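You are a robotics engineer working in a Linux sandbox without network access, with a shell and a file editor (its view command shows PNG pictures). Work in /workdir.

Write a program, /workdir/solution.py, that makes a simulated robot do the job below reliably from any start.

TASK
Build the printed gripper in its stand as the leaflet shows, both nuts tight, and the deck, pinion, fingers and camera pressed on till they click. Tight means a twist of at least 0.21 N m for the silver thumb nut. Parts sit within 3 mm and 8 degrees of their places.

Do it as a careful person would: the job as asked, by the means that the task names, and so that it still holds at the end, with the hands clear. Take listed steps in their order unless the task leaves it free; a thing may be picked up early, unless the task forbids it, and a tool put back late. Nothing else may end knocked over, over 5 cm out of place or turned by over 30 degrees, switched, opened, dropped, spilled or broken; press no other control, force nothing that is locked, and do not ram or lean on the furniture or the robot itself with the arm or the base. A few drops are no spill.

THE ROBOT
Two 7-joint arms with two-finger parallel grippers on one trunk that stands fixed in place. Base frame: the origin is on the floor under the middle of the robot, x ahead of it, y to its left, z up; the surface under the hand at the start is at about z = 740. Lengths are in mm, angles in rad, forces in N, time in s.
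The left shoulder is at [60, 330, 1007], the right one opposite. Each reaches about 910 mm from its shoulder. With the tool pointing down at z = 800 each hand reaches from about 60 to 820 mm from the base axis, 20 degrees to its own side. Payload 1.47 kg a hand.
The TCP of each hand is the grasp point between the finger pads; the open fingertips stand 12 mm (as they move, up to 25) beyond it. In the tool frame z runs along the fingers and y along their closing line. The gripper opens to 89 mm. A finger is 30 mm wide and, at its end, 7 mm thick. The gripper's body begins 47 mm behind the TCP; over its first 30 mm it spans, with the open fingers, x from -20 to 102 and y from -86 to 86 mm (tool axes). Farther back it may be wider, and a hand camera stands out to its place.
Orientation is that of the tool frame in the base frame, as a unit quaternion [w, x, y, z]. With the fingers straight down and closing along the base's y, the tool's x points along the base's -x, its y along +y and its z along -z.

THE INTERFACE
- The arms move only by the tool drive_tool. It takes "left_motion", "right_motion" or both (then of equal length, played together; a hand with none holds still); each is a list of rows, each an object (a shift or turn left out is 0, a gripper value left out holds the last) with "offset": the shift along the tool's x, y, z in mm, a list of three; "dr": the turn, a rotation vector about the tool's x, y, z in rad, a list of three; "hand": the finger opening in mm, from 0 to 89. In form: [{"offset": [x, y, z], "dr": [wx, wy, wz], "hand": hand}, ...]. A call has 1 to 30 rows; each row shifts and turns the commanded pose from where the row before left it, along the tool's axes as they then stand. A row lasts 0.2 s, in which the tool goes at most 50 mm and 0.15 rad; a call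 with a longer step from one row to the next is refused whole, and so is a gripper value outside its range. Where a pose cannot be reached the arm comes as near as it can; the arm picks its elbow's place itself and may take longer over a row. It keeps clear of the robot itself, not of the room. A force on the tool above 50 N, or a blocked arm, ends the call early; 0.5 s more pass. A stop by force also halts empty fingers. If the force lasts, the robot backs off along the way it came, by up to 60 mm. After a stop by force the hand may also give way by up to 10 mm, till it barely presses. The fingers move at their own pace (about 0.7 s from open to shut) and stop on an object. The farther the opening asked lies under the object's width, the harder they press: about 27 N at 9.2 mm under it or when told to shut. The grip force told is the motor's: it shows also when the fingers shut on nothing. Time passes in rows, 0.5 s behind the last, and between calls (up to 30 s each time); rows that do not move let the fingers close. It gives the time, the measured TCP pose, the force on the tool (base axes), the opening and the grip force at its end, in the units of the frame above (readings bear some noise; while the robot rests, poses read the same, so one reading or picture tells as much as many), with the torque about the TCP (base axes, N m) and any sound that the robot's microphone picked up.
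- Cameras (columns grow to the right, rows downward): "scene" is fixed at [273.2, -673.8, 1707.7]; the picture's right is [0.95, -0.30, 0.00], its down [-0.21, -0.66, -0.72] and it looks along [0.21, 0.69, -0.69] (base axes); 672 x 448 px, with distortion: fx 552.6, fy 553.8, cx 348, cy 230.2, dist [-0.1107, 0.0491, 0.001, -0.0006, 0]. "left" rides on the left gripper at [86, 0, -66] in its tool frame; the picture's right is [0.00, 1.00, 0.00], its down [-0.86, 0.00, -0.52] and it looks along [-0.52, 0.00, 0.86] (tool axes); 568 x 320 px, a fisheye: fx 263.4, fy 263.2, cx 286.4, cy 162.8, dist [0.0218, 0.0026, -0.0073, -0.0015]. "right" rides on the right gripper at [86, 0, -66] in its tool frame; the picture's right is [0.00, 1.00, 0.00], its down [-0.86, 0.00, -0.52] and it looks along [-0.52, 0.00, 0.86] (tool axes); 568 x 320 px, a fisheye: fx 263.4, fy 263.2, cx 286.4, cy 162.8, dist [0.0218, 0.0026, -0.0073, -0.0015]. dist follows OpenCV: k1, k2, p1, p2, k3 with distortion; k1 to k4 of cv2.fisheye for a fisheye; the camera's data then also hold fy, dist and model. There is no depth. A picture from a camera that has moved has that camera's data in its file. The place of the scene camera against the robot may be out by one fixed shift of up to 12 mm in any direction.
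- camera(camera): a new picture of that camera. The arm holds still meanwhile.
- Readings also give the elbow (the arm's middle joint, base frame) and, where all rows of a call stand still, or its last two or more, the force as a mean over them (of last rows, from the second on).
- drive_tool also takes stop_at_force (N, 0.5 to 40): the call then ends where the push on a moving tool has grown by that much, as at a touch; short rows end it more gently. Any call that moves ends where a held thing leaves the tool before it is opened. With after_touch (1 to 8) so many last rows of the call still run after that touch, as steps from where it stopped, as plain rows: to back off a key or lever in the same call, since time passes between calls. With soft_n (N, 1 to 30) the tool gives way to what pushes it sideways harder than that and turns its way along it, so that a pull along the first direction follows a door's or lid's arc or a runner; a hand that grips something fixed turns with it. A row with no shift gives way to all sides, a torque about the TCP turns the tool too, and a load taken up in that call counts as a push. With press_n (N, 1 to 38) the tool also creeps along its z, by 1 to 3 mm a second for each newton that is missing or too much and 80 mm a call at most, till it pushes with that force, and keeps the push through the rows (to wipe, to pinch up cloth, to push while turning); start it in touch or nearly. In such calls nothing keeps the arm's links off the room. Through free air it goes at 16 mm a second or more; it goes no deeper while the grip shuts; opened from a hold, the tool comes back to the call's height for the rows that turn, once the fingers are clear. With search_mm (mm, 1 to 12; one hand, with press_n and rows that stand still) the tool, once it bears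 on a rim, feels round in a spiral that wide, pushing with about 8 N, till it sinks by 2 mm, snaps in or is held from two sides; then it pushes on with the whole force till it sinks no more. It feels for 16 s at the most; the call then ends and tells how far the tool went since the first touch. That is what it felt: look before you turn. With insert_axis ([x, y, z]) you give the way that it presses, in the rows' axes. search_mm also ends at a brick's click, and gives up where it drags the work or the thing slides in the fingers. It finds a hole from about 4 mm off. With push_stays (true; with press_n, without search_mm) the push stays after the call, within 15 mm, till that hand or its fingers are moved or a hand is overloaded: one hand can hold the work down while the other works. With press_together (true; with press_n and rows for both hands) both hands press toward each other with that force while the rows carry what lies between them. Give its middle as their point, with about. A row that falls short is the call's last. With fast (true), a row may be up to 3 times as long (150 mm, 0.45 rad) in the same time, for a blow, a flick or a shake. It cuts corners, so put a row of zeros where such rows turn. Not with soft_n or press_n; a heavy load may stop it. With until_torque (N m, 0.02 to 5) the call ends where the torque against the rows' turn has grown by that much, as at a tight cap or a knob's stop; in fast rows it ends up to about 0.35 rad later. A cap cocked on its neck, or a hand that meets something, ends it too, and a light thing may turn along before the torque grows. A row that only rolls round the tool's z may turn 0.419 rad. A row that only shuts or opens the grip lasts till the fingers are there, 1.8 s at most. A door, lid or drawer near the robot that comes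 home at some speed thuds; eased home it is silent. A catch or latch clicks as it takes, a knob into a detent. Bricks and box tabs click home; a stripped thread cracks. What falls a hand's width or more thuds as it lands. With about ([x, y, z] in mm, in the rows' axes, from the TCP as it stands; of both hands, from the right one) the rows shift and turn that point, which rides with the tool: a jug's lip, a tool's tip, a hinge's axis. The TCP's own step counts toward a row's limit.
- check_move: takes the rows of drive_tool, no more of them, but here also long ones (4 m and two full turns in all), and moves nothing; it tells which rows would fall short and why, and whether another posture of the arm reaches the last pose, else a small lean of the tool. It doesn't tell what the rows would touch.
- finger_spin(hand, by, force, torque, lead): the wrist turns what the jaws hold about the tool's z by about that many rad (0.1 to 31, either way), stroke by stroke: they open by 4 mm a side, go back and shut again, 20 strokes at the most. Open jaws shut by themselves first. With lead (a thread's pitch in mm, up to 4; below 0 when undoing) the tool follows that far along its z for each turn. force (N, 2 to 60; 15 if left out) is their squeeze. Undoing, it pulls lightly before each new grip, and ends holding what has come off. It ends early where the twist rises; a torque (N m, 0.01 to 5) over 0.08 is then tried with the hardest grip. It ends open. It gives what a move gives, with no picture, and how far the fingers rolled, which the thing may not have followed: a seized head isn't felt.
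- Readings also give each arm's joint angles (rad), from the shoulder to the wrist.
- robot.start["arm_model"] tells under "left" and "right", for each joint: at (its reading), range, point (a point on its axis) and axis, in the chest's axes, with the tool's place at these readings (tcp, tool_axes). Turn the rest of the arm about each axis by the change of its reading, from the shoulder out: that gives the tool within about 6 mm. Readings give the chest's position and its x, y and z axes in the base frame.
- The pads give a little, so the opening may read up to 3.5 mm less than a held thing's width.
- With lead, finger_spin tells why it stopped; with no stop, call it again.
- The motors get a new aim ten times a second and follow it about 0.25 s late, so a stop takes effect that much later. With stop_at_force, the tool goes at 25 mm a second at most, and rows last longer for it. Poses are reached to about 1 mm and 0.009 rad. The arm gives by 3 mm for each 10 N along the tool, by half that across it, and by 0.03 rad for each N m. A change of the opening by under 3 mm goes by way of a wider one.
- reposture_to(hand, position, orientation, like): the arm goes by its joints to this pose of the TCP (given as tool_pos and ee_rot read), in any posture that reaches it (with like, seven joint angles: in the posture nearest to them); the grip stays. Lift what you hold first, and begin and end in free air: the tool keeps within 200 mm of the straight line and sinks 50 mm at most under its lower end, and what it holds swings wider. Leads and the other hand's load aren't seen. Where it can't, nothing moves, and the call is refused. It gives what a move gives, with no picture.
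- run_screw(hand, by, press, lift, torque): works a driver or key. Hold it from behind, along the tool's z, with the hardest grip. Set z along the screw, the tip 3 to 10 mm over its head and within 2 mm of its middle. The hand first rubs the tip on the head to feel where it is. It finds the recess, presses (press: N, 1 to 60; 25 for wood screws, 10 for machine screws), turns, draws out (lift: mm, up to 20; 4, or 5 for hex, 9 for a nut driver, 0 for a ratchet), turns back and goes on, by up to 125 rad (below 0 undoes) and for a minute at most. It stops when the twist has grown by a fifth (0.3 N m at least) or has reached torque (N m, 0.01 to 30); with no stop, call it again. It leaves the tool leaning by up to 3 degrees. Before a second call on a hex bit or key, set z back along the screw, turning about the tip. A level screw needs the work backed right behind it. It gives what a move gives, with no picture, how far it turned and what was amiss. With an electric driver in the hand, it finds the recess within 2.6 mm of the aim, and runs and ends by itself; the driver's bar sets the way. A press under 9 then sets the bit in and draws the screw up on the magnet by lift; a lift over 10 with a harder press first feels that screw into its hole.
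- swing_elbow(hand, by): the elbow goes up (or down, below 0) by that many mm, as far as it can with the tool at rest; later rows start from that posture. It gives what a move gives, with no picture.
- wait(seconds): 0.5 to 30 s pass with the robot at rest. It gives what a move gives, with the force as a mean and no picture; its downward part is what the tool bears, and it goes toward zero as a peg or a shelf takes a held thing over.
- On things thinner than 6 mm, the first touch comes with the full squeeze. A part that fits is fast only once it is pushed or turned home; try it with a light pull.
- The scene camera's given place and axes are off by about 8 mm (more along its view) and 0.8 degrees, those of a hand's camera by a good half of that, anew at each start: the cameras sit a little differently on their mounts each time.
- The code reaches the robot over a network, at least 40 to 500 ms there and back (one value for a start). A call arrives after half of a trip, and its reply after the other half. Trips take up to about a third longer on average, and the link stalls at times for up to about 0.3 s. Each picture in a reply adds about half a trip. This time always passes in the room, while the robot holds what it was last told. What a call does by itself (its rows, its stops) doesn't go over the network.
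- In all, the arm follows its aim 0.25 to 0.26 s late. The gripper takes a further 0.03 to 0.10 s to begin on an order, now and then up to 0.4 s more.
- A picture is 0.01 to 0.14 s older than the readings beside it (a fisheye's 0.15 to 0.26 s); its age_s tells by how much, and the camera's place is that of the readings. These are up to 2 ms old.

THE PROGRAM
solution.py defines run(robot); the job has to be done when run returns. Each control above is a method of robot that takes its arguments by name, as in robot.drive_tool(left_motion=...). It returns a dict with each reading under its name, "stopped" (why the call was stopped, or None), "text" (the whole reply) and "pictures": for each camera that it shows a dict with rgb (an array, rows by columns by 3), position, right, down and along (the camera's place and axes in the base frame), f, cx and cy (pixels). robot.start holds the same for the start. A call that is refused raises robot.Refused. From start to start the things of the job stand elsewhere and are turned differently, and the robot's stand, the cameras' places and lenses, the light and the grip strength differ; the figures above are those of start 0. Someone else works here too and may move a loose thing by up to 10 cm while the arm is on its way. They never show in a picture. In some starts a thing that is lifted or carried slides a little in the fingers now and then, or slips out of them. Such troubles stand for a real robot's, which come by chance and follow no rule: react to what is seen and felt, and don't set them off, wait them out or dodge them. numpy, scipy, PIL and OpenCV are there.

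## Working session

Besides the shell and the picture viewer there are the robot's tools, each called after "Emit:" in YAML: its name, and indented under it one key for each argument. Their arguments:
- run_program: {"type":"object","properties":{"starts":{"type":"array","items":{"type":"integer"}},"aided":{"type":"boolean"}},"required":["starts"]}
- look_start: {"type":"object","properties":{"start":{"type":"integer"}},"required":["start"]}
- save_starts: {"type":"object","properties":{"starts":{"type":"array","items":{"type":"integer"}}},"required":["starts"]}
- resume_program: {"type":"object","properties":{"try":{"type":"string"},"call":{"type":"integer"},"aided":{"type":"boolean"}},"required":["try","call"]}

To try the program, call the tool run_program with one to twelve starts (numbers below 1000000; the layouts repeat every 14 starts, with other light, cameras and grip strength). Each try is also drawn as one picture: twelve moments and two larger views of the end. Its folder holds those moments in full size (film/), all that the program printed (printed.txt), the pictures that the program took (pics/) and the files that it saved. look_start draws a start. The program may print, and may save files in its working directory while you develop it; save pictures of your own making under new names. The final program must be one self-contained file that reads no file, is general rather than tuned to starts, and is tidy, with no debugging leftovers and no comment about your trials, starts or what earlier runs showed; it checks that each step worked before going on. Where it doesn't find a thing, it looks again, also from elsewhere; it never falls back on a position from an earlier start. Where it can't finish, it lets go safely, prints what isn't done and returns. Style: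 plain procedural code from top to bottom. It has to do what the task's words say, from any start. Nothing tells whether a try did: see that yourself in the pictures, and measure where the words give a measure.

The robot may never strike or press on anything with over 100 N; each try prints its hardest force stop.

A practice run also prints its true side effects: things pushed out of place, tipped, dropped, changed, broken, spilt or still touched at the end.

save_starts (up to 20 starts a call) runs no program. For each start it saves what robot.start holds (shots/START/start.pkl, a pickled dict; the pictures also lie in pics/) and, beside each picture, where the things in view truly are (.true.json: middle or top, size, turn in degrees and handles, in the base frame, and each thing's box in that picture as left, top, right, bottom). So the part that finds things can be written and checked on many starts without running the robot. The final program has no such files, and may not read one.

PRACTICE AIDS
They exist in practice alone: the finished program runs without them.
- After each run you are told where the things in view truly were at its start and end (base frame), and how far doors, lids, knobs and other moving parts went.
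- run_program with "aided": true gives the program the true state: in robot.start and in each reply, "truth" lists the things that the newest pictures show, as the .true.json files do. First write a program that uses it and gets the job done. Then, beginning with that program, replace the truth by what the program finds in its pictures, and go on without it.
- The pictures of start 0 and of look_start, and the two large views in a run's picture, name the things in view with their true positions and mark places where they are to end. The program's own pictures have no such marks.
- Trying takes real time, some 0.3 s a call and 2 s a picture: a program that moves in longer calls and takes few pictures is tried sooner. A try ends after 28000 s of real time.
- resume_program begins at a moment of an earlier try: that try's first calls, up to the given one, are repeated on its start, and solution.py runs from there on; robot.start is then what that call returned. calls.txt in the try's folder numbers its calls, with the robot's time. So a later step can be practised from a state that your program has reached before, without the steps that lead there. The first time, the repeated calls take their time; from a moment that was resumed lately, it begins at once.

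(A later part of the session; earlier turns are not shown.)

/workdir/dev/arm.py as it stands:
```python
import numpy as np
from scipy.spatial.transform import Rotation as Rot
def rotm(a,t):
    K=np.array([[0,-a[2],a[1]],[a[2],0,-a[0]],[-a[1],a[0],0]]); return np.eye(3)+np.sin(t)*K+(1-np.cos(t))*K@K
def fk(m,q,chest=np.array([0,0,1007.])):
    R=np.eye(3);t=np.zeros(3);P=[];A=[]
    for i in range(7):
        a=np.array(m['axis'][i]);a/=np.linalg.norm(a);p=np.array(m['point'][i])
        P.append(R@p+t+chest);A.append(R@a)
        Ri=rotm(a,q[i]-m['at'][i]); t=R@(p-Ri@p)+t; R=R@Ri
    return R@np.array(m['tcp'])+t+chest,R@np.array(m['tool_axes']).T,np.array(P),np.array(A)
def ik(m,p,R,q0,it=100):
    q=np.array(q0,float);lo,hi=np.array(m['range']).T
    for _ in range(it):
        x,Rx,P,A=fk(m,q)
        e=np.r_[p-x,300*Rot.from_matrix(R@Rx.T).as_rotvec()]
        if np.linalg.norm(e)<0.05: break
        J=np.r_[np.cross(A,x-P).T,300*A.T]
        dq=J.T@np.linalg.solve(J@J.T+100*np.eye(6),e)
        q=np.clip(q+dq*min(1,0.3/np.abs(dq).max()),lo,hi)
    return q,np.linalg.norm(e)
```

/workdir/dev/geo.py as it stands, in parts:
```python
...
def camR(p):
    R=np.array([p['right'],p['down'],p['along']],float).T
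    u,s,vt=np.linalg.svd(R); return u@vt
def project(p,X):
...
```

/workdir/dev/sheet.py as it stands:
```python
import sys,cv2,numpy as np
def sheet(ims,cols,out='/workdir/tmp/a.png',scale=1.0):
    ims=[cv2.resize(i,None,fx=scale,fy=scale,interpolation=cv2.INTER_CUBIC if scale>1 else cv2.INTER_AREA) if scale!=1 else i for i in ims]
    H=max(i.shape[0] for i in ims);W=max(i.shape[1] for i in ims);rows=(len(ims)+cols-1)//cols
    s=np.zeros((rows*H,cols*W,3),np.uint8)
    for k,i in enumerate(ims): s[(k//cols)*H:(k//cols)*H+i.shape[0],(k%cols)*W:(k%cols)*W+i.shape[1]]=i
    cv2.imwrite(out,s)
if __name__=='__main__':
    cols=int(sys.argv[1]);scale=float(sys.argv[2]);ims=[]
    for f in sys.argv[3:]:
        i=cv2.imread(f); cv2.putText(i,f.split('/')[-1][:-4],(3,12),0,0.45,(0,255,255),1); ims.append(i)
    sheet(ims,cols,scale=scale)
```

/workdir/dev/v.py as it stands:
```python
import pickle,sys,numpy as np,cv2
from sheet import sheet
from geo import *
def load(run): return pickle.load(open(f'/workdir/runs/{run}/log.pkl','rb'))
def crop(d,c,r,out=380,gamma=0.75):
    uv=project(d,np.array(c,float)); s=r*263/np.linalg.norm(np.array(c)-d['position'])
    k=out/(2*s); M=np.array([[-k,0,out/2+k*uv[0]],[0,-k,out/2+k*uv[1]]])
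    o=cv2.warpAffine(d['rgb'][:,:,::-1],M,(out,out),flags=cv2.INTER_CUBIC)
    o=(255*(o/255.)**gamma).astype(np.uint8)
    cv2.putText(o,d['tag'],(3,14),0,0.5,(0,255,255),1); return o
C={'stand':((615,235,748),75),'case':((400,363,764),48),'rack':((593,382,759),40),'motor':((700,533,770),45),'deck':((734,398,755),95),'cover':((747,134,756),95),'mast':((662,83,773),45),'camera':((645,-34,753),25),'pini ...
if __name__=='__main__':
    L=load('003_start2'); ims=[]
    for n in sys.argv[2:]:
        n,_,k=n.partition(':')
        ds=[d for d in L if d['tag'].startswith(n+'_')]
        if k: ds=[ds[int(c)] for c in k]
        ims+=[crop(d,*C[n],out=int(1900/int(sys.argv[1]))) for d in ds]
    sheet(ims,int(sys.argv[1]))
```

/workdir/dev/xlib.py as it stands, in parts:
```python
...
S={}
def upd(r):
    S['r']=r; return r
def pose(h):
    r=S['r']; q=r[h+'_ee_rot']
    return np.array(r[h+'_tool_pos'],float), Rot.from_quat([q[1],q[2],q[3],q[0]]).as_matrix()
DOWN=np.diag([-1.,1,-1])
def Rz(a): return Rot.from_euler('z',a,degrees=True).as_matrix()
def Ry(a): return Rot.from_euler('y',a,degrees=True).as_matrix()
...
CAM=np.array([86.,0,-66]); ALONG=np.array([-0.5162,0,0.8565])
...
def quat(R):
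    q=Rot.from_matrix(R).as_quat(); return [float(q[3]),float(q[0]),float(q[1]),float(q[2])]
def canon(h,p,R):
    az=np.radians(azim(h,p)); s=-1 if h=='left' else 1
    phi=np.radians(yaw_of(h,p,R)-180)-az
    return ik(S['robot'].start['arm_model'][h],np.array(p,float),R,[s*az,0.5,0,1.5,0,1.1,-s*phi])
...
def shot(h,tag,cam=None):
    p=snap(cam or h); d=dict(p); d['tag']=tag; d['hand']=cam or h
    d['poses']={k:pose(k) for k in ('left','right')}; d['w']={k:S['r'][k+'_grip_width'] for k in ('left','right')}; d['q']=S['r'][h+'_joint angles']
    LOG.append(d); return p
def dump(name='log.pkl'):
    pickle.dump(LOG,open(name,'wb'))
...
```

View /workdir/tmp/b.png

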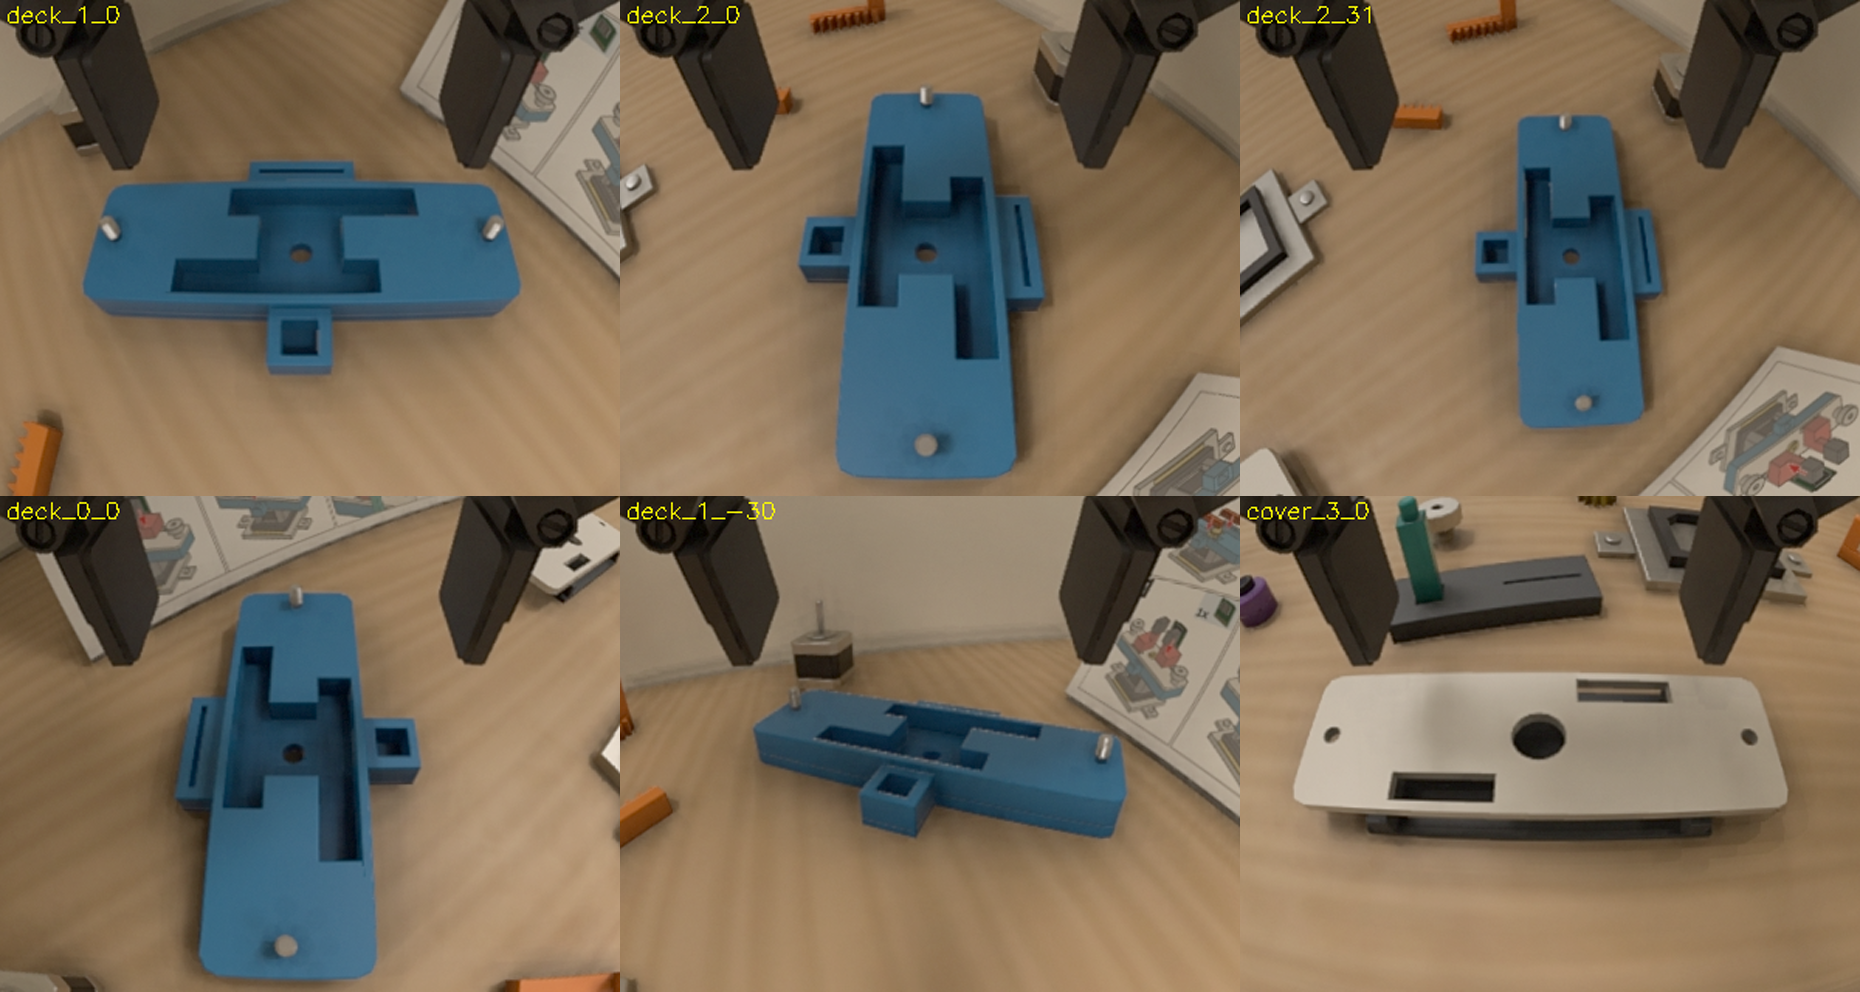

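```bash
cd /workdir/dev
cat > fitdev.py <<'E'
"""dev: fit model dimensions, part poses and camera mount to many pictures"""
import numpy as np, cv2, pickle
from geo import *
from scipy.spatial.transform import Rotation as Rot
def rect(x0,x1,y0,y1): return np.array([[x0,y0],[x1,y0],[x1,y1],[x0,y1]],float)
def ngon(r,n=24,x=0,y=0,a0=0):
    a=a0+np.arange(n)*2*np.pi/n; return np.c_[x+r*np.cos(a),y+r*np.sin(a)]
def cutrect(hx,hy,c):
    return np.array([[-hx+c,-hy],[hx-c,-hy],[hx,-hy+c],[hx,hy-c],[hx-c,hy],[-hx+c,hy],[-hx,hy-c],[-hx,-hy+c]],float)
def roundrect(hx,hy,r,n=3):
    o=[]
    for k,(sx,sy) in enumerate([(1,1),(-1,1),(-1,-1),(1,-1)]):
        a=(k+np.arange(n+1)/n)*np.pi/2; o.append(np.c_[sx*(hx-r)+r*np.cos(a),sy*(hy-r)+r*np.sin(a)])
    return np.vstack(o)
def prism(poly,z0,z1,top=None):
    top=poly if top is None else top
    return np.stack([np.c_[poly,np.full(len(poly),z0)],np.c_[top,np.full(len(poly),z1)]])
def box(x0,x1,y0,y1,z0,z1,c=0): return prism(rect(x0,x1,y0,y1),z0,z1,rect(x0+c,x1-c,y0+c,y1-c))
def mark(poly,z): return np.c_[poly,np.full(len(poly),z)]
def planes(s):
    b,t=s; n=np.cross(np.roll(b,-1,0)-b,t-b); n/=np.linalg.norm(n,axis=1,keepdims=True)
    nt=np.cross(t[1]-t[0],t[2]-t[1]); nt/=np.linalg.norm(nt)
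    n=np.vstack([n,-nt,nt]); return n,np.einsum('ij,ij->i',n,np.vstack([b,b[:1],t[:1]]))
def edges(model):
    E=[]
    for s in model[0]:
        b,t=s;n,_=planes(s);k=len(b)
        for i in range(k):
            j=(i+1)%k
            E+=[(b[i],b[j],n[i],n[k]),(t[i],t[j],n[i],n[k+1]),(b[i],t[i],n[i],n[i-1])]
    for m in model[1]:
        for i in range(len(m)): E.append((m[i],m[(i+1)%len(m)],[0,0,1],[0,0,1]))
    return np.array(E,float)
def inside(PL,P): return np.any([np.all(P@n.T<=d,axis=-1) for n,d in PL],axis=0)
def samples(model,step=1.5):
    E=edges(model);PL=[planes(s) for s in model[0]]
    L=np.linalg.norm(E[:,1]-E[:,0],axis=1); n=np.maximum(1,np.round(L/step)).astype(int)
    e=np.repeat(np.arange(len(E)),n); t=np.concatenate([(np.arange(k)+.5)/k for k in n])
    P=E[e,0]+t[:,None]*(E[e,1]-E[e,0]); T=(E[e,1]-E[e,0])/L[e,None]
    U=E[e,2]; V=np.cross(T,U); a=(np.arange(24)+.5)*np.pi/12
    f=inside(PL,P[:,None]+0.2*(U[:,None]*np.cos(a)[:,None]+V[:,None]*np.sin(a)[:,None])).mean(1)
    ismark=np.all(E[e,2]==E[e,3],axis=1); soft=(np.einsum('ij,ij->i',E[e,2],E[e,3])>0.85)&~ismark
    keep=ismark|((f<0.95)&((np.abs(f-.5)>0.03)|soft))
    return e[keep],t[keep],soft[keep],PL
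def hidden(PL,P,c):
    D=c-P; D/=np.linalg.norm(D,axis=1,keepdims=True); h=np.zeros(len(P),bool)
    for n,d in PL:
        a=D@n.T; b=d-0.05-P@n.T; t=b/np.where(np.abs(a)<1e-9,1e-9,a)
        h|=np.maximum(np.where(a<0,t,-1e9).max(1),0.05)<np.where(a>=0,t,1e9).min(1)
    return h
def measure(img,uv,nrm,reach,sig):
    s=np.arange(-reach-1,reach+1.01,0.5); tg=np.c_[-nrm[:,1],nrm[:,0]]
    prof=0
    for o in (-1,0,1):
        q=(uv[:,None]+o*tg[:,None]+s[:,None]*nrm[:,None]).astype(np.float32)
        prof=prof+cv2.remap(img,q[...,0],q[...,1],cv2.INTER_CUBIC,borderMode=cv2.BORDER_REPLICATE)/3
    g=np.linalg.norm(prof[:,2:]-prof[:,:-2],axis=2); s=s[1:-1]
    pk=(g[:,1:-1]>=g[:,2:])&(g[:,1:-1]>g[:,:-2])
    sc=np.sqrt(g[:,1:-1])*pk*np.exp(-.5*(s[1:-1]/sig)**2); k=sc.argmax(1)+1; i=np.arange(len(uv))
    a,b,c=g[i,k-1],g[i,k],g[i,k+1]
    return s[k]+0.25*(a-c)/np.minimum(a-2*b+c,-1e-6),b*(sc.max(1)>0)
def corrected(d,c):
    R=camR(d); q=dict(d); R2=R@Rot.from_rotvec(np.radians(c[3:6])).as_matrix()
    q['position']=d['position']+R@c[:3]; q['right'],q['down'],q['along']=R2.T
    q['f']=d['f']+c[6]; q['fy']=d['fy']+c[6]; q['cx']=d['cx']+c[7]; q['cy']=d['cy']+c[8]
    q['dist']=np.array(d['dist'])+[c[9]*0.01,0,0,0]
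    return q
def place(ps):
    return Rot.from_euler('z',ps[3],degrees=True).as_matrix(),np.array(ps[:3],float)
FMASK=np.zeros((320,568),np.uint8)
cv2.fillPoly(FMASK,[np.array([[165,205],[190,205],[204,250],[190,320],[60,320],[110,272],[130,270]]),np.array([[385,205],[410,205],[445,270],[465,272],[510,320],[388,320],[370,250]])],1)
def fit(items,cal,free_cal,iters=((8,5),(6,3),(4,2),(3,1.5),(2,1),(2,1)),verbose=True):
    """items: dicts name, fn, dims{}, free[], pose[x,y,z,yaw], pfree[], views"""
    for reach,sig in iters:
        cols=[('c',None,k) for k in free_cal]
        for it in items: cols+=[('p',id(it),k) for k in it.get('pfree',[0,1,3])]+[('d',id(it),k) for k in it['free']]
        H=np.eye(len(cols))*0.05; g=np.zeros(len(cols)); stats=[]
        for it in items:
            m=it['fn'](it['dims']); e,t,soft,PL=samples(m); E=edges(m)
            pts=lambda E:E[e,0]+t[:,None]*(E[e,1]-E[e,0])
            P=pts(E); T=E[e,1]-E[e,0]; T/=np.linalg.norm(T,axis=1,keepdims=True)
            dP={k:pts(edges(it['fn']({**it['dims'],k:it['dims'][k]+0.01}))) for k in it['free']}
            R,o=place(it['pose']); it['draw']=[];it['rms']=[]
            for d in it['views']:
                if 'f32' not in d: d['f32']=np.sqrt(d['rgb'].astype(np.float32)*255)
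                q=corrected(d,cal); c=(q['position']-o)@R
                v=~hidden(PL,P,c)&(~soft|(np.einsum('ij,ij->i',c-P,E[e,2])*np.einsum('ij,ij->i',c-P,E[e,3])<0))
                uv=project(q,P@R.T+o); tv=project(q,(P+0.1*T)@R.T+o)-uv; ln=np.linalg.norm(tv,axis=1)
                v&=(uv[:,0]>25)&(uv[:,0]<543)&(uv[:,1]>4)&(uv[:,1]<315)&(ln>0.03)
                v[v]&=FMASK[uv[v,1].astype(int),uv[v,0].astype(int)]==0
                if v.sum()<5: continue
                uv=uv[v]; nrm=np.c_[tv[v,1],-tv[v,0]]/ln[v,None]
                r,mag=measure(d['f32'],uv,nrm,reach,sig)
                w=np.clip((mag-2)/15,0,1)/(1+(r/(0.5*sig))**2)**2
                J=np.zeros((len(uv),len(cols)))
                for j,(kind,who,k) in enumerate(cols):
                    if kind=='c': c2=cal.copy();c2[k]+=.01;u2=project(corrected(d,c2),P[v]@R.T+o)
                    elif who!=id(it): continue
                    elif kind=='p': p2=list(it['pose']);p2[k]+=.01;R2,o2=place(p2);u2=project(q,P[v]@R2.T+o2)
                    else: u2=project(q,dP[k][v]@R.T+o)
                    J[:,j]=np.einsum('ij,ij->i',u2-uv,nrm)/.01
                H+=J.T@(J*w[:,None]); g+=J.T@(w*r)
                it['draw'].append((d,uv,r,mag)); it['rms'].append(np.median(np.abs(r[mag>8])) if (mag>8).any() else 9)
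        dx=np.linalg.solve(H,g); sd=0.5*np.sqrt(np.diag(np.linalg.inv(H)))
        for (kind,who,k),x,s in zip(cols,dx,sd):
            if kind=='c': cal[k]+=x
            else:
                it=[i for i in items if id(i)==who][0]
                if kind=='p': it['pose'][k]+=x
                else: it['dims'][k]+=x; it.setdefault('sd',{})[k]=s
    if verbose:
        print('cal',np.round(cal,2))
        for it in items: print(it['name'],np.round(it['pose'],2),'res',np.round(it['rms'],2),' '.join(f"{k}={it['dims'][k]:.2f}"+('?' if it['sd'][k]>0.15 else '') for k in it['free']))
def overlay(dr,out=380):
    d,uv,r,mag=dr; c=(uv.min(0)+uv.max(0))/2; k=out/(np.ptp(uv,axis=0).max()+16)
    M=np.array([[-k,0,out/2+k*c[0]],[0,-k,out/2+k*c[1]]])
    o=cv2.warpAffine(d['rgb'][:,:,::-1],M,(out,out),flags=cv2.INTER_CUBIC); o=(255*(o/255.)**.7).astype(np.uint8)
    for u,rr,m in zip(uv@M[:,:2].T+M[:,2],r,mag): cv2.circle(o,tuple(np.round(u*8).astype(int)),8,(0,255,0) if abs(rr)<.7 and m>3 else (255,0,255),-1,cv2.LINE_AA,3)
    return o
E
cat > models0.py <<'E'
from fitdev import *
from types import SimpleNamespace as NS
def stand(d):
    d=NS(**d)
    return [box(-d.px,d.px,-d.py,d.py,0,d.ph),box(-d.fx,d.fx,-d.fy,d.fy,d.ph,d.fh),box(d.px,d.ex,-d.ey,d.ey,0,d.eh),box(-d.ex,-d.px,-d.ey,d.ey,0,d.eh)],[mark(np.array([[-d.ix,-d.iy],[d.ix-d.c,-d.iy],[d.ix,-d.iy+d.c],[d.ix,d.iy],[-d.ix,d.iy]]),d.fh)]
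def case(d):
    d=NS(**d)
    return [box(-d.ix,d.ix,-d.hy,d.hy,0,d.f),box(-d.ix,d.ix,-d.hy,-d.iy,d.f,d.r),box(-d.ix,d.ix,d.iy,d.hy,d.f,d.r),box(-d.hx,-d.ix,-d.hy,d.hy,0,d.h),
      prism(np.array([[d.ix,-d.hy],[d.hx-d.c,-d.hy],[d.hx,-d.hy+d.c],[d.hx,d.hy],[d.ix,d.hy]]),0,d.h),
      box(d.px-d.pw,d.px+d.pw,-d.ps,d.ps,d.h,d.pc),box(d.px-d.pw,d.px+d.pw,-d.ps,d.ps,d.pc,d.ph,d.k),
      box(-d.px-d.pw,-d.px+d.pw,-d.pl,d.pl,d.h,d.pc),box(-d.px-d.pw,-d.px+d.pw,-d.pl,d.pl,d.pc,d.ph,d.k)],[]
def deck(d):
    d=NS(**d)
    H=np.array([[-d.cl,-d.co],[d.cs,-d.co],[d.cs,-d.ci],[d.cp,-d.ci],[d.cp,d.ci],[d.cl,d.ci],[d.cl,d.co],[-d.cs,d.co],[-d.cs,d.ci],[-d.cp,d.ci],[-d.cp,-d.ci],[-d.cl,-d.ci]])
    return [prism(roundrect(d.hx,d.hy,d.r),0,d.h),box(-d.mx,d.mx,-d.my,-d.hy,0,d.mh),box(-d.bx,d.bx,d.hy,d.by,0,d.bh),prism(ngon(d.sr,16,d.sx),d.h,d.sh),prism(ngon(d.sr,16,-d.sx),d.h,d.sh)],[mark(H,d.h),mark(rect(-d.mi,d.mi,-d.mc-d.mi,-d.mc+d.mi),d.mh),mark(rect(-d.bi,d.bi,d.bc-d.bw,d.bc+d.bw),d.bh)]
def cover(d):
    d=NS(**d); s=rect(d.s0,d.s1,d.t0,d.t1)
    return [prism(roundrect(d.hx,d.hy,d.r),0,d.h)],[mark(s,d.h),mark(-s,d.h),mark(ngon(d.cr),d.h),mark(ngon(d.sr,12,d.sx),d.h),mark(ngon(d.sr,12,-d.sx),d.h)]
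def rack(d):
    d=NS(**d)
    T=[prism(np.array([[x-d.tb,d.y0],[x-d.tt,d.yt],[x+d.tt,d.yt],[x+d.tb,d.y0]]),0,d.h) for x in d.t0+d.p*np.arange(8)]
    return [box(-d.hx,d.hx,d.y0,6.5,0,d.h),box(d.px,d.hx,d.py,6.5,d.h,d.pc),box(d.px,d.hx,d.py,6.5,d.pc,d.ph,d.k)]+T,[]
def finger(d):
    d=NS(**d)
    return [box(-d.hx,d.hx,-d.hy,d.hy,0,d.h),box(-d.hx,d.bx,-d.hy,d.by,d.h,d.bc),box(-d.hx,d.bx,-d.hy,d.by,d.bc,d.bh,d.k)],[]
def tip(d):
    d=NS(**d); return [box(-d.hx,d.hx,-d.hy,d.hy,0,d.c),box(-d.hx,d.hx,-d.hy,d.hy,d.c,d.h,d.k)],[]
def board(d):
    d=NS(**d); return [box(-d.hx,d.hx,-d.hy,d.hy,d.z0,d.z1),box(-d.cx,d.cx,d.c0,d.c1,0,d.h)],[]
def nut(d):
    d=NS(**d); return [prism(ngon(d.r),d.z0,d.h),prism(ngon(d.r2),0,d.z0)],[mark(ngon(d.ri,12),d.h)]
def cam(d):
    d=NS(**d); return [prism(ngon(d.r),0,d.c),prism(ngon(d.r),d.c,d.h,ngon(d.r1)),prism(ngon(d.r2),d.h,d.h2)],[]
def mast(d):
    d=NS(**d); return [box(-d.w,d.w,-d.w,d.w,0,d.h),prism(ngon(d.r,16),d.h,d.c),prism(ngon(d.r,16),d.c,d.h2,ngon(d.r2,16))],[]
def pinion(d):
    d=NS(**d); T=[]
    for k in range(12):
        a=k*np.pi/6; R=np.array([[np.cos(a),np.sin(a)],[-np.sin(a),np.cos(a)]])
        T.append(prism(np.array([[d.rr-.5,-d.tb],[d.ro,-d.tt],[d.ro,d.tt],[d.rr-.5,d.tb]])@R,0,d.h))
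    return [prism(ngon(d.rr),0,d.h),prism(ngon(d.rh),d.h,d.h2)]+T,[mark(ngon(d.ri,12),d.h2)]
def motor(d):
    d=NS(**d); return [prism(cutrect(d.w,d.w,d.c),0,d.h),prism(ngon(d.rb),d.h,d.hb),prism(ngon(d.rs,12),d.hb,d.hs)],[]
def holder(d):
    d=NS(**d); return [box(d.x0,d.x1,-d.hy,d.hy,0,d.h)],[mark(rect(d.s0,d.s1,-d.sw,d.sw),d.h)]
D=dict(stand=dict(px=48,py=40,ph=8,fx=36.5,fy=30.5,fh=16,ex=68,ey=11,eh=4,ix=28.5,iy=22.5,c=9),
 case=dict(hx=28,hy=22,ix=18,iy=18,f=4,r=10,h=42,c=9,px=23,pw=2.5,ps=3,pl=7,pc=46,ph=47.5,k=1),
 deck=dict(hx=84,hy=27,r=6,h=19,mx=11,my=51,mh=17,bx=23,by=40,bh=17,sr=3,sx=72,sh=30,cl=47,cs=29,co=23,ci=10,cp=16,mi=6.5,mc=39,bi=18.5,bc=33,bw=1.2),
 cover=dict(hx=84,hy=27,r=6,h=5,s0=14,s1=47,t0=13,t1=23,cr=9.5,sr=3.5,sx=72),
 rack=dict(hx=27,y0=-2,yt=-6.5,tb=2.2,tt=.6,t0=-24,p=6.283,h=10,px=15,py=-1.5,pc=36.5,ph=38,k=1.2),
 finger=dict(hx=13,hy=17.5,h=18,bx=-3,by=-1.5,bc=56,bh=58,k=1.5),
 tip=dict(hx=8.5,hy=11.5,c=23,h=25,k=1.5),board=dict(hx=18,hy=20,z0=5.6,z1=7.2,cx=13,c0=-17,c1=0,h=13),
 nut=dict(r=13.6,z0=12,h=23,r2=8,ri=3.5),camera=dict(r=13,c=19,h=20,r1=12,r2=7,h2=26),mast=dict(w=6,h=50,r=4,c=58,h2=59,r2=3),
 pinion=dict(rr=9.5,ro=14,tb=1.8,tt=.5,h=10,rh=8.5,h2=21,ri=3),motor=dict(w=17.5,c=4,h=34,rb=11,hb=36,rs=2.5,hs=60),holder=dict(x0=-85,x1=20,hy=17,h=14,s0=-72,s1=-36,sw=1.2))
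FN=dict(stand=stand,case=case,deck=deck,cover=cover,rack=rack,finger=finger,tip=tip,board=board,nut=nut,camera=cam,mast=mast,pinion=pinion,motor=motor,holder=holder)
E
cat > f1.py <<'E'
from models0 import *
from sheet import sheet
from v import load
L=load('003_start2')
PO=dict(stand=[615,235,740,-90],case=[400,363,740,-155],rack=[593,382,740,-137],finger=[370,-18,740,2],tip=[436,90,740,-156],cover=[747,134,754,-91],deck=[734+5.5*np.sin(np.radians(38)),398+5.5*np.cos(np.radians(38)),740,-38],
 board=[444,200,740,-33],nut=[475,138,740,88],camera=[645,-34,740,0],mast=[662,83,744,-81],pinion=[538,176,740,17],motor=[700,533,740,150],holder=[662,83,740,-81])
I={n:dict(name=n,fn=FN[n],dims=dict(D[n]),free=[],pose=list(map(float,PO[n])),views=[d for d in L if d['tag'].startswith((n if n!='holder' else 'mast')+'_')]) for n in PO}
cal=np.zeros(10)
if __name__=='__main__':
    A=[I[n] for n in ('tip','finger','case','camera')]
    for a in A: a['pfree']=[]
    fit(A,cal,[0,1,2,3,4,5],iters=((14,10),(12,8),(8,5),(6,3)))
    for a in A: a['pfree']=[0,1,3]; a['free']=list(a['dims'])
    fit(A,cal,[0,1,2,3,4,5],iters=((4,2),(3,1.5),(3,1.5),(2,1),(2,1)))
    pickle.dump((cal,{n:(i['dims'],i['pose']) for n,i in I.items()}),open('fit1.pkl','wb'))
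E
time python3 f1.py
```

```text
Traceback (most recent call last):
  File "/workdir/dev/f1.py", line 12, in <module>
    fit(A,cal,[0,1,2,3,4,5],iters=((14,10),(12,8),(8,5),(6,3)))
    ~~~^^^^^^^^^^^^^^^^^^^^^^^^^^^^^^^^^^^^^^^^^^^^^^^^^^^^^^^^
  File "/workdir/dev/fitdev.py", line 79, in fit
    m=it['fn'](it['dims']); e,t,soft,PL=samples(m); E=edges(m)
                                        ~~~~~~~^^^
  File "/workdir/dev/fitdev.py", line 36, in samples
    E=edges(model);PL=[planes(s) for s in model[0]]
  File "/workdir/dev/fitdev.py", line 27, in edges
    b,t=s;n,_=planes(s);k=len(b)
              ~~~~~~^^^
  File "/workdir/dev/fitdev.py", line 21, in planes
    b,t=s; n=np.cross(np.roll(b,-1,0)-b,t-b); n/=np.linalg.norm(n,axis=1,keepdims=True)
                                              ^^^^^^^^^^^^^^^^^^^^^^^^^^^^^^^^^^^^^^^^^
numpy._core._exceptions._UFuncOutputCastingError: Cannot cast ufunc 'divide' output from dtype('float64') to dtype('int64') with casting rule 'same_kind'

real	0m1.489s
user	0m0.972s
sys	0m0.567s
```

```bash
cd /workdir/dev; sed -i 's/np.full(len(poly),z1)\]\])/np.full(len(poly),z1)]]).astype(float)/' fitdev.py; export OMP_NUM_THREADS=1 OPENBLAS_NUM_THREADS=1; time python3 f1.py
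```

```text
cal [-0.83 -0.34 -2.55 -0.32 -0.35 -0.32  0.    0.    0.    0.  ]
tip [ 436.   90.  740. -156.] res [0.45 0.9  0.55 0.58 0.48 0.58 2.65 0.8  2.6  2.38] 
finger [370. -18. 740.   2.] res [2.15 1.89 0.68 1.99 1.87 1.93 1.07 1.74 1.6  2.08] 
case [ 400.  363.  740. -155.] res [1.03 1.5  1.03 1.48 0.88 1.34 0.73 0.83 0.77] 
camera [645. -34. 740.   0.] res [1.73 1.2  0.7  0.66 0.81 0.88 0.95] 
cal [-1.83  0.45 -1.94 -0.05 -0.05 -0.24  0.    0.    0.    0.  ]
tip [ 435.38   90.17  740.   -155.4 ] res [0.28 0.23 0.42 0.27 0.25 0.29 0.96 0.27 0.58 0.88] hx=8.40 hy=11.27 c=22.68 h=24.55 k=1.49
finger [368.86 -18.39 740.     2.39] res [1.35 0.75 0.32 0.45 0.41 0.47 0.45 0.87 0.65 0.93] hx=12.76 hy=17.26 h=18.69 bx=-2.31 by=-1.67 bc=56.68 bh=58.04 k=1.31
case [ 399.53  363.04  740.   -154.44] res [0.48 0.83 0.78 0.72 0.6  0.87 0.47 0.49 0.45] hx=27.74 hy=21.71 ix=18.03 iy=17.76 f=5.16 r=9.67 h=41.98 c=9.24 px=22.79 pw=2.81 ps=2.86 pl=6.92 pc=46.28 ph=47.27 k=0.82
camera [644.48 -34.18 740.    -0.78] res [1.13 0.78 0.24 0.38 0.42 0.4  0.48] r=12.90 c=17.83 h=19.64 r1=12.30 r2=6.74 h2=25.05?
real	0m5.791s
user	0m5.231s
sys	0m0.544s
```

```bash
cd /workdir/dev; export OMP_NUM_THREADS=1 OPENBLAS_NUM_THREADS=1; python3 - <<'E'
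s=open('fitdev.py').read()
s=s.replace("def fit(items,cal,free_cal,iters=((8,5),(6,3),(4,2),(3,1.5),(2,1),(2,1)),verbose=True):","def fit(items,cal,free_cal,iters=((8,5),(6,3),(4,2),(3,1.5),(2,1),(2,1)),verbose=True,loose=0):")
s=s.replace("        H=np.eye(len(cols))*0.05; g=np.zeros(len(cols)); stats=[]\n","""        VV={id(d):d for it in items for d in it['views']}
        for d in VV.values(): d.setdefault('off',np.zeros(3))
        if loose: cols+=[('v',i,k) for i in VV for k in range(3)]
        H=np.eye(len(cols))*0.05; g=np.zeros(len(cols)); stats=[]
        for j,(kind,who,k) in enumerate(cols):
            if kind=='v': H[j,j]+=1/loose**2; g[j]-=VV[who]['off'][k]/loose**2
""")
s=s.replace("q['position']=d['position']+R@c[:3];","q['position']=d['position']+R@c[:3]+d.get('off',0);")
s=s.replace("                    elif who!=id(it): continue\n","""                    elif kind=='v':
                        if who!=id(d): continue
                        u2=project(q,P[v]@R.T+o-.01*np.eye(3)[k])
                    elif who!=id(it): continue
""")
s=s.replace("            if kind=='c': cal[k]+=x\n","            if kind=='c': cal[k]+=x\n            elif kind=='v': VV[who]['off'][k]+=x\n")
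open('fitdev.py','w').write(s)
E
cat > f2.py <<'E'
from f1 import *
cal,F=pickle.load(open('fit1.pkl','rb'))
for n,i in I.items(): i['dims'],i['pose']=F[n]
A=[i for n,i in I.items() if n!='motor']
fit(A,cal,[],iters=((12,8),(8,5),(6,3),(4,2)),verbose=False)
for a in A: a['free']=list(a['dims'])
fit(A,cal,[],iters=((8,5),(6,3),(6,3),(4,2)),verbose=False,loose=0.3)
fit(A,cal,[0,1,2,3,4,5],iters=((4,2),(3,1.5),(3,1.5),(2,1),(2,1)),loose=0.7)
pickle.dump((cal,{n:(i['dims'],i['pose']) for n,i in I.items()}),open('fit2.pkl','wb'))
sheet([overlay(I[n]['draw'][k],470) for n,k in [('stand',0),('stand',2),('deck',1),('deck',3),('cover',2),('rack',0),('rack',1),('board',5),('nut',0),('mast',1),('pinion',2),('holder',1)]],4)
for d in L[::3]: print(np.round(d.get('off',0),1),end='')
E
time python3 f2.py | sed 's/res \[[^]]*\]//'
```

```text
cal [-2.28 -0.04 -1.75 -0.17  0.09  0.18  0.    0.    0.    0.  ]
stand [614.03 236.87 740.   -89.78]  px=46.63 py=40.50 ph=7.09 fx=36.73 fy=29.85 fh=16.33 ex=68.43 ey=10.77 eh=3.60 ix=28.85 iy=22.70 c=10.10?
case [ 399.03  362.91  740.   -154.46]  hx=27.91 hy=21.78 ix=18.67 iy=17.90 f=3.89 r=8.37 h=40.43 c=9.42 px=23.05 pw=2.95 ps=2.91 pl=6.86 pc=44.77 ph=44.78 k=-0.04
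rack [ 591.73  382.2   740.   -136.72]  hx=26.80 y0=-1.81 yt=-6.23 tb=2.36 tt=0.52 t0=-24.45 p=6.25 h=10.22 px=15.30 py=-1.62 pc=35.59 ph=35.81 k=0.08
finger [368.6  -18.68 740.     2.36]  hx=12.85 hy=17.28 h=18.43 bx=-3.30 by=-1.79 bc=56.04 bh=57.45 k=1.40
tip [ 434.96   90.04  740.   -155.72]  hx=8.32 hy=11.25 c=22.59 h=22.60 k=-0.01
cover [745.76 134.34 754.   -91.24]  hx=83.63? hy=26.97 r=6.67 h=5.13 s0=13.25 s1=46.74 t0=14.04 t1=23.27 cr=8.61 sr=3.25 sx=73.61?
deck [735.26 400.13 740.   -38.32]  hx=83.75 hy=26.87 r=6.43 h=18.08 mx=10.91 my=47.71 mh=14.87 bx=22.87 by=42.14 bh=15.12 sr=2.60 sx=73.50 sh=29.63 cl=46.33 cs=28.25 co=23.20 ci=9.75 cp=15.88 mi=6.15 mc=38.04 bi=18.12? bc=36.27 bw=0.96
board [442.77 199.05 740.   -32.65]  hx=18.04 hy=19.40 z0=6.88 z1=6.90 cx=10.84 c0=-17.07 c1=-1.33 h=12.46
nut [474.33 138.11 740.    85.91]  r=13.58 z0=11.62 h=21.46 r2=7.47 ri=3.41
camera [644.55 -34.14 740.    -3.26]  r=12.77 c=17.66 h=17.68 r1=12.76 r2=6.74 h2=24.40
mast [660.93  82.3  744.   -80.75]  w=5.87 h=49.41 r=3.69 c=57.32 h2=58.67 r2=2.83
pinion [536.44 175.72 740.    17.12]  rr=9.56 ro=13.69 tb=1.86 tt=0.36 h=8.64 rh=8.07 h2=19.73 ri=2.71
holder [660.89  82.14 740.   -80.77]  x0=-82.89? x1=19.65? hy=17.85 h=11.68 s0=-73.59? s1=-36.00? sw=0.85
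[-0.1  0.6  0.2][-0.6 -0.5 -0.4][-0.9  0.  -0.4][ 0.3  0.2 -0.4][1.3 0.5 0. ][-1.   0.1 -0.9][-0.1  0.7 -0.4][ 0.4 -0.3 -0.6][-0.  -0.1 -0.1][ 0.2 -0.1  0.2][ 0.3 -0.3  0.9][ 0.5 -0.1  0.7][-0.4  0.1 -0.1][ 0.2 -0.2  0.8][-0.1  0.6 -0.7][-0.   0.1  0.6][0.7 0.1 0.2][0.4 0.5 0.1][0.3 0.1 0. ][0.1 0.2 0. ][-0.4  0.1  0. ][-0.7  0.7 -0.4][-0.5 -0.4  0.1][ 0.1  0.1 -0. ][-0.  -0.2 -0.3][0.3 0.2 0.3][-0.1  0.2 -0.1][ 0.2  0.2 -0.3][ 0.2 -0.2  0.5][ 0.2 -0.2  0.3][0.7 0.2 0. ][ 0.1  0.4 -0.5][ 0.3 -0.6  0.2][ 0.1 -0.  -0.6]0
real	0m36.479s
user	0m34.399s
sys	0m1.361s
```

View /workdir/tmp/a.png

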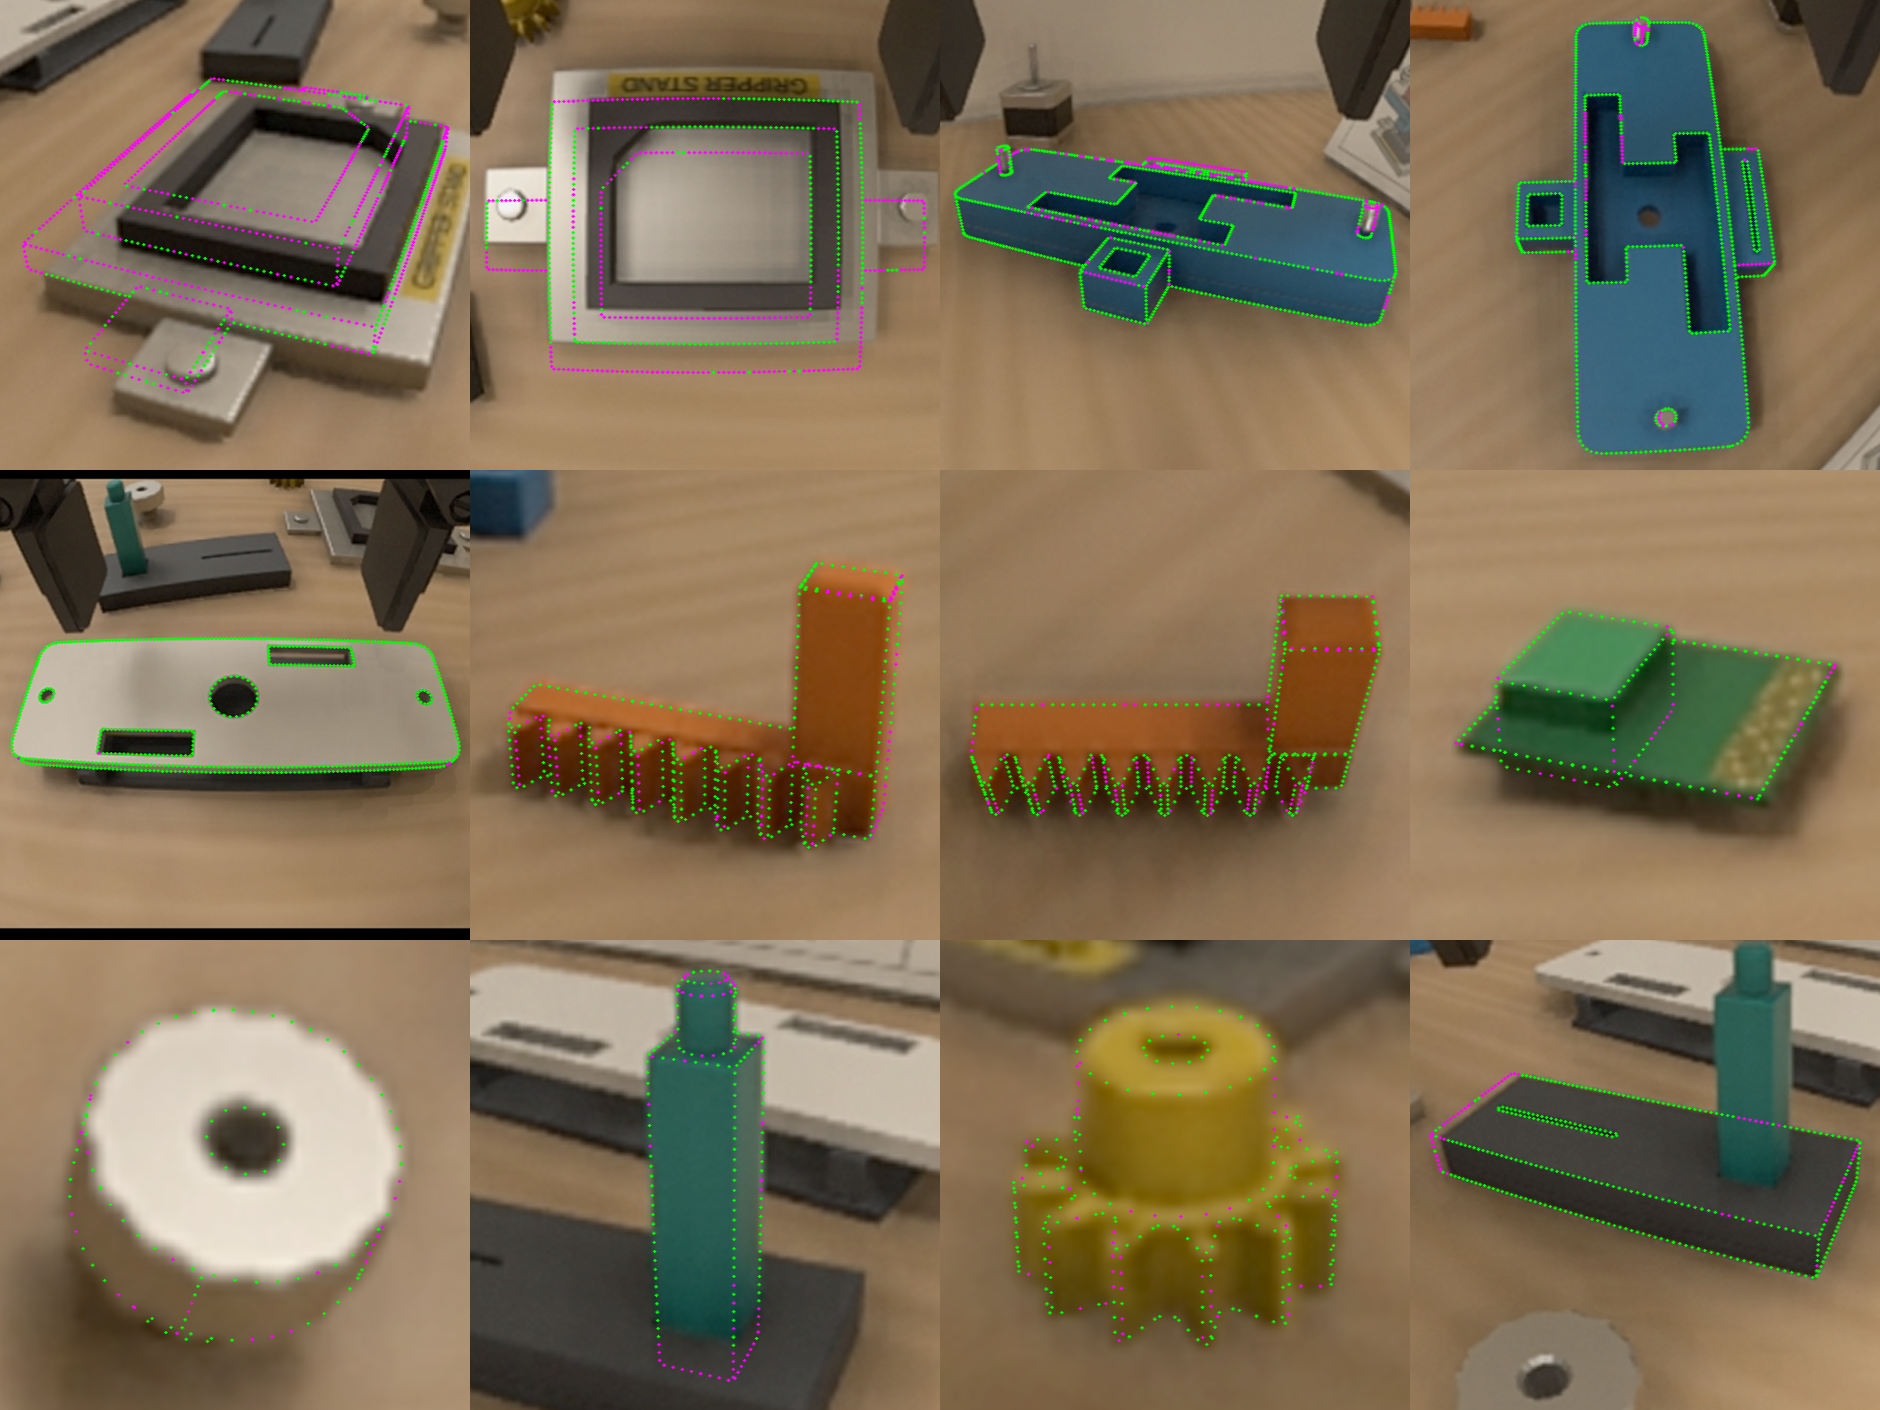

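```bash
cd /workdir; cat > dev/e3.py <<'E'
def rp(h,p,R,say=False):
    q,e=canon(h,p,R)
    if e>0.5: print('unreach',h,np.round(p)); return False
    t0=S['r']['time_s']
    try: r=upd(S['robot'].reposture_to(hand=h,position=[float(v) for v in p],orientation=quat(R),like=[float(v) for v in q]))
    except S['robot'].Refused as ex: print('refused',ex); return False
    a=np.array(r[h+'_tool_pos'])
    r=upd(S['robot'].wait(seconds=0.5)); b=np.array(r[h+'_tool_pos'])
    F.write(f"{h} dt {r['time_s']-t0:.1f} {np.round(a-p,1)} {np.round(b-p,1)} dq {np.abs(q-r[h+'_joint angles']).max():.2f} {r['stopped']}\n")
    return True
def view(h,c,d,yaw,pitch,tag):
    R=Rz(yaw)@Ry(pitch)@DOWN
    if rp(h,np.array(c,float)-d*(R@ALONG)-R@CAM,R): shot(h,tag)
def run(robot):
    global F
    F=open('moves.txt','w')
    S['robot']=robot; upd(robot.start)
    key=round(robot.start['left_tool_pos'][0])
    st={492:(605,233),415:(585,110),460:(612,190),359:(640,165)}[key]
    rp('right',np.array([400,-400,1000.]),Rz(180)@DOWN)
    view('left',(600,330,740),380,180,20,'survey_0')
    view('left',(450,280,740),380,90,20,'survey_1')
    view('left',(600,60,740),380,150,20,'survey_2')
    c=(st[0],st[1],750)
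    for k,(yaw,pitch) in enumerate([(45,0),(90,0),(90,25),(135,0),(180,0),(180,25),(225,0),(270,0),(270,25),(315,0),(300,-20),(60,-20)]):
        view('left',c,175,yaw,pitch,f'stand_{k}')
    shot('left','stand_again')
    if key==492:
        R=Rz(90)@DOWN
        rp('left',np.array([450,50,950.]),R)
        for w in (89,60,40,20,10,0):
            upd(robot.drive_tool(left_motion=[{'hand':w}])); shot('left',f'fingers_{w}')
        rp('right',np.array([450,-170,1040.]),Rz(90)@Ry(-59)@DOWN); 
        for w in (0,20,50,89):
            upd(robot.drive_tool(left_motion=[{'hand':w}])); shot('right',f'hand_{w}')
        rp('left',np.array([450,50,950.]),Rz(180)@DOWN); shot('right','hand_side')
        rp('right',np.array([450,-270,1120.]),Rz(90)@Ry(-59)@DOWN); shot('right','hand_side_far')
        rp('left',np.array([450,50,950.]),Rz(90)@DOWN); shot('right','hand_far')
        rp('right',np.array([400,-400,1000.]),Rz(180)@DOWN)
    rp('left',np.array([400,330,1000.]),Rz(180)@DOWN)
    view('right',(620,-100,740),380,200,20,'survey_3')
    view('right',(450,-50,740),380,270,20,'survey_4')
    for k,(yaw,pitch) in enumerate([(90,0),(90,-20),(135,-10),(180,15),(225,25),(270,20),(340,-15)]):
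        view('right',c,175,yaw,pitch,f'stand_r{k}')
    dump()
E
cat dev/arm.py dev/xlib.py dev/e3.py > solution.py
```

```text
(no output)
```

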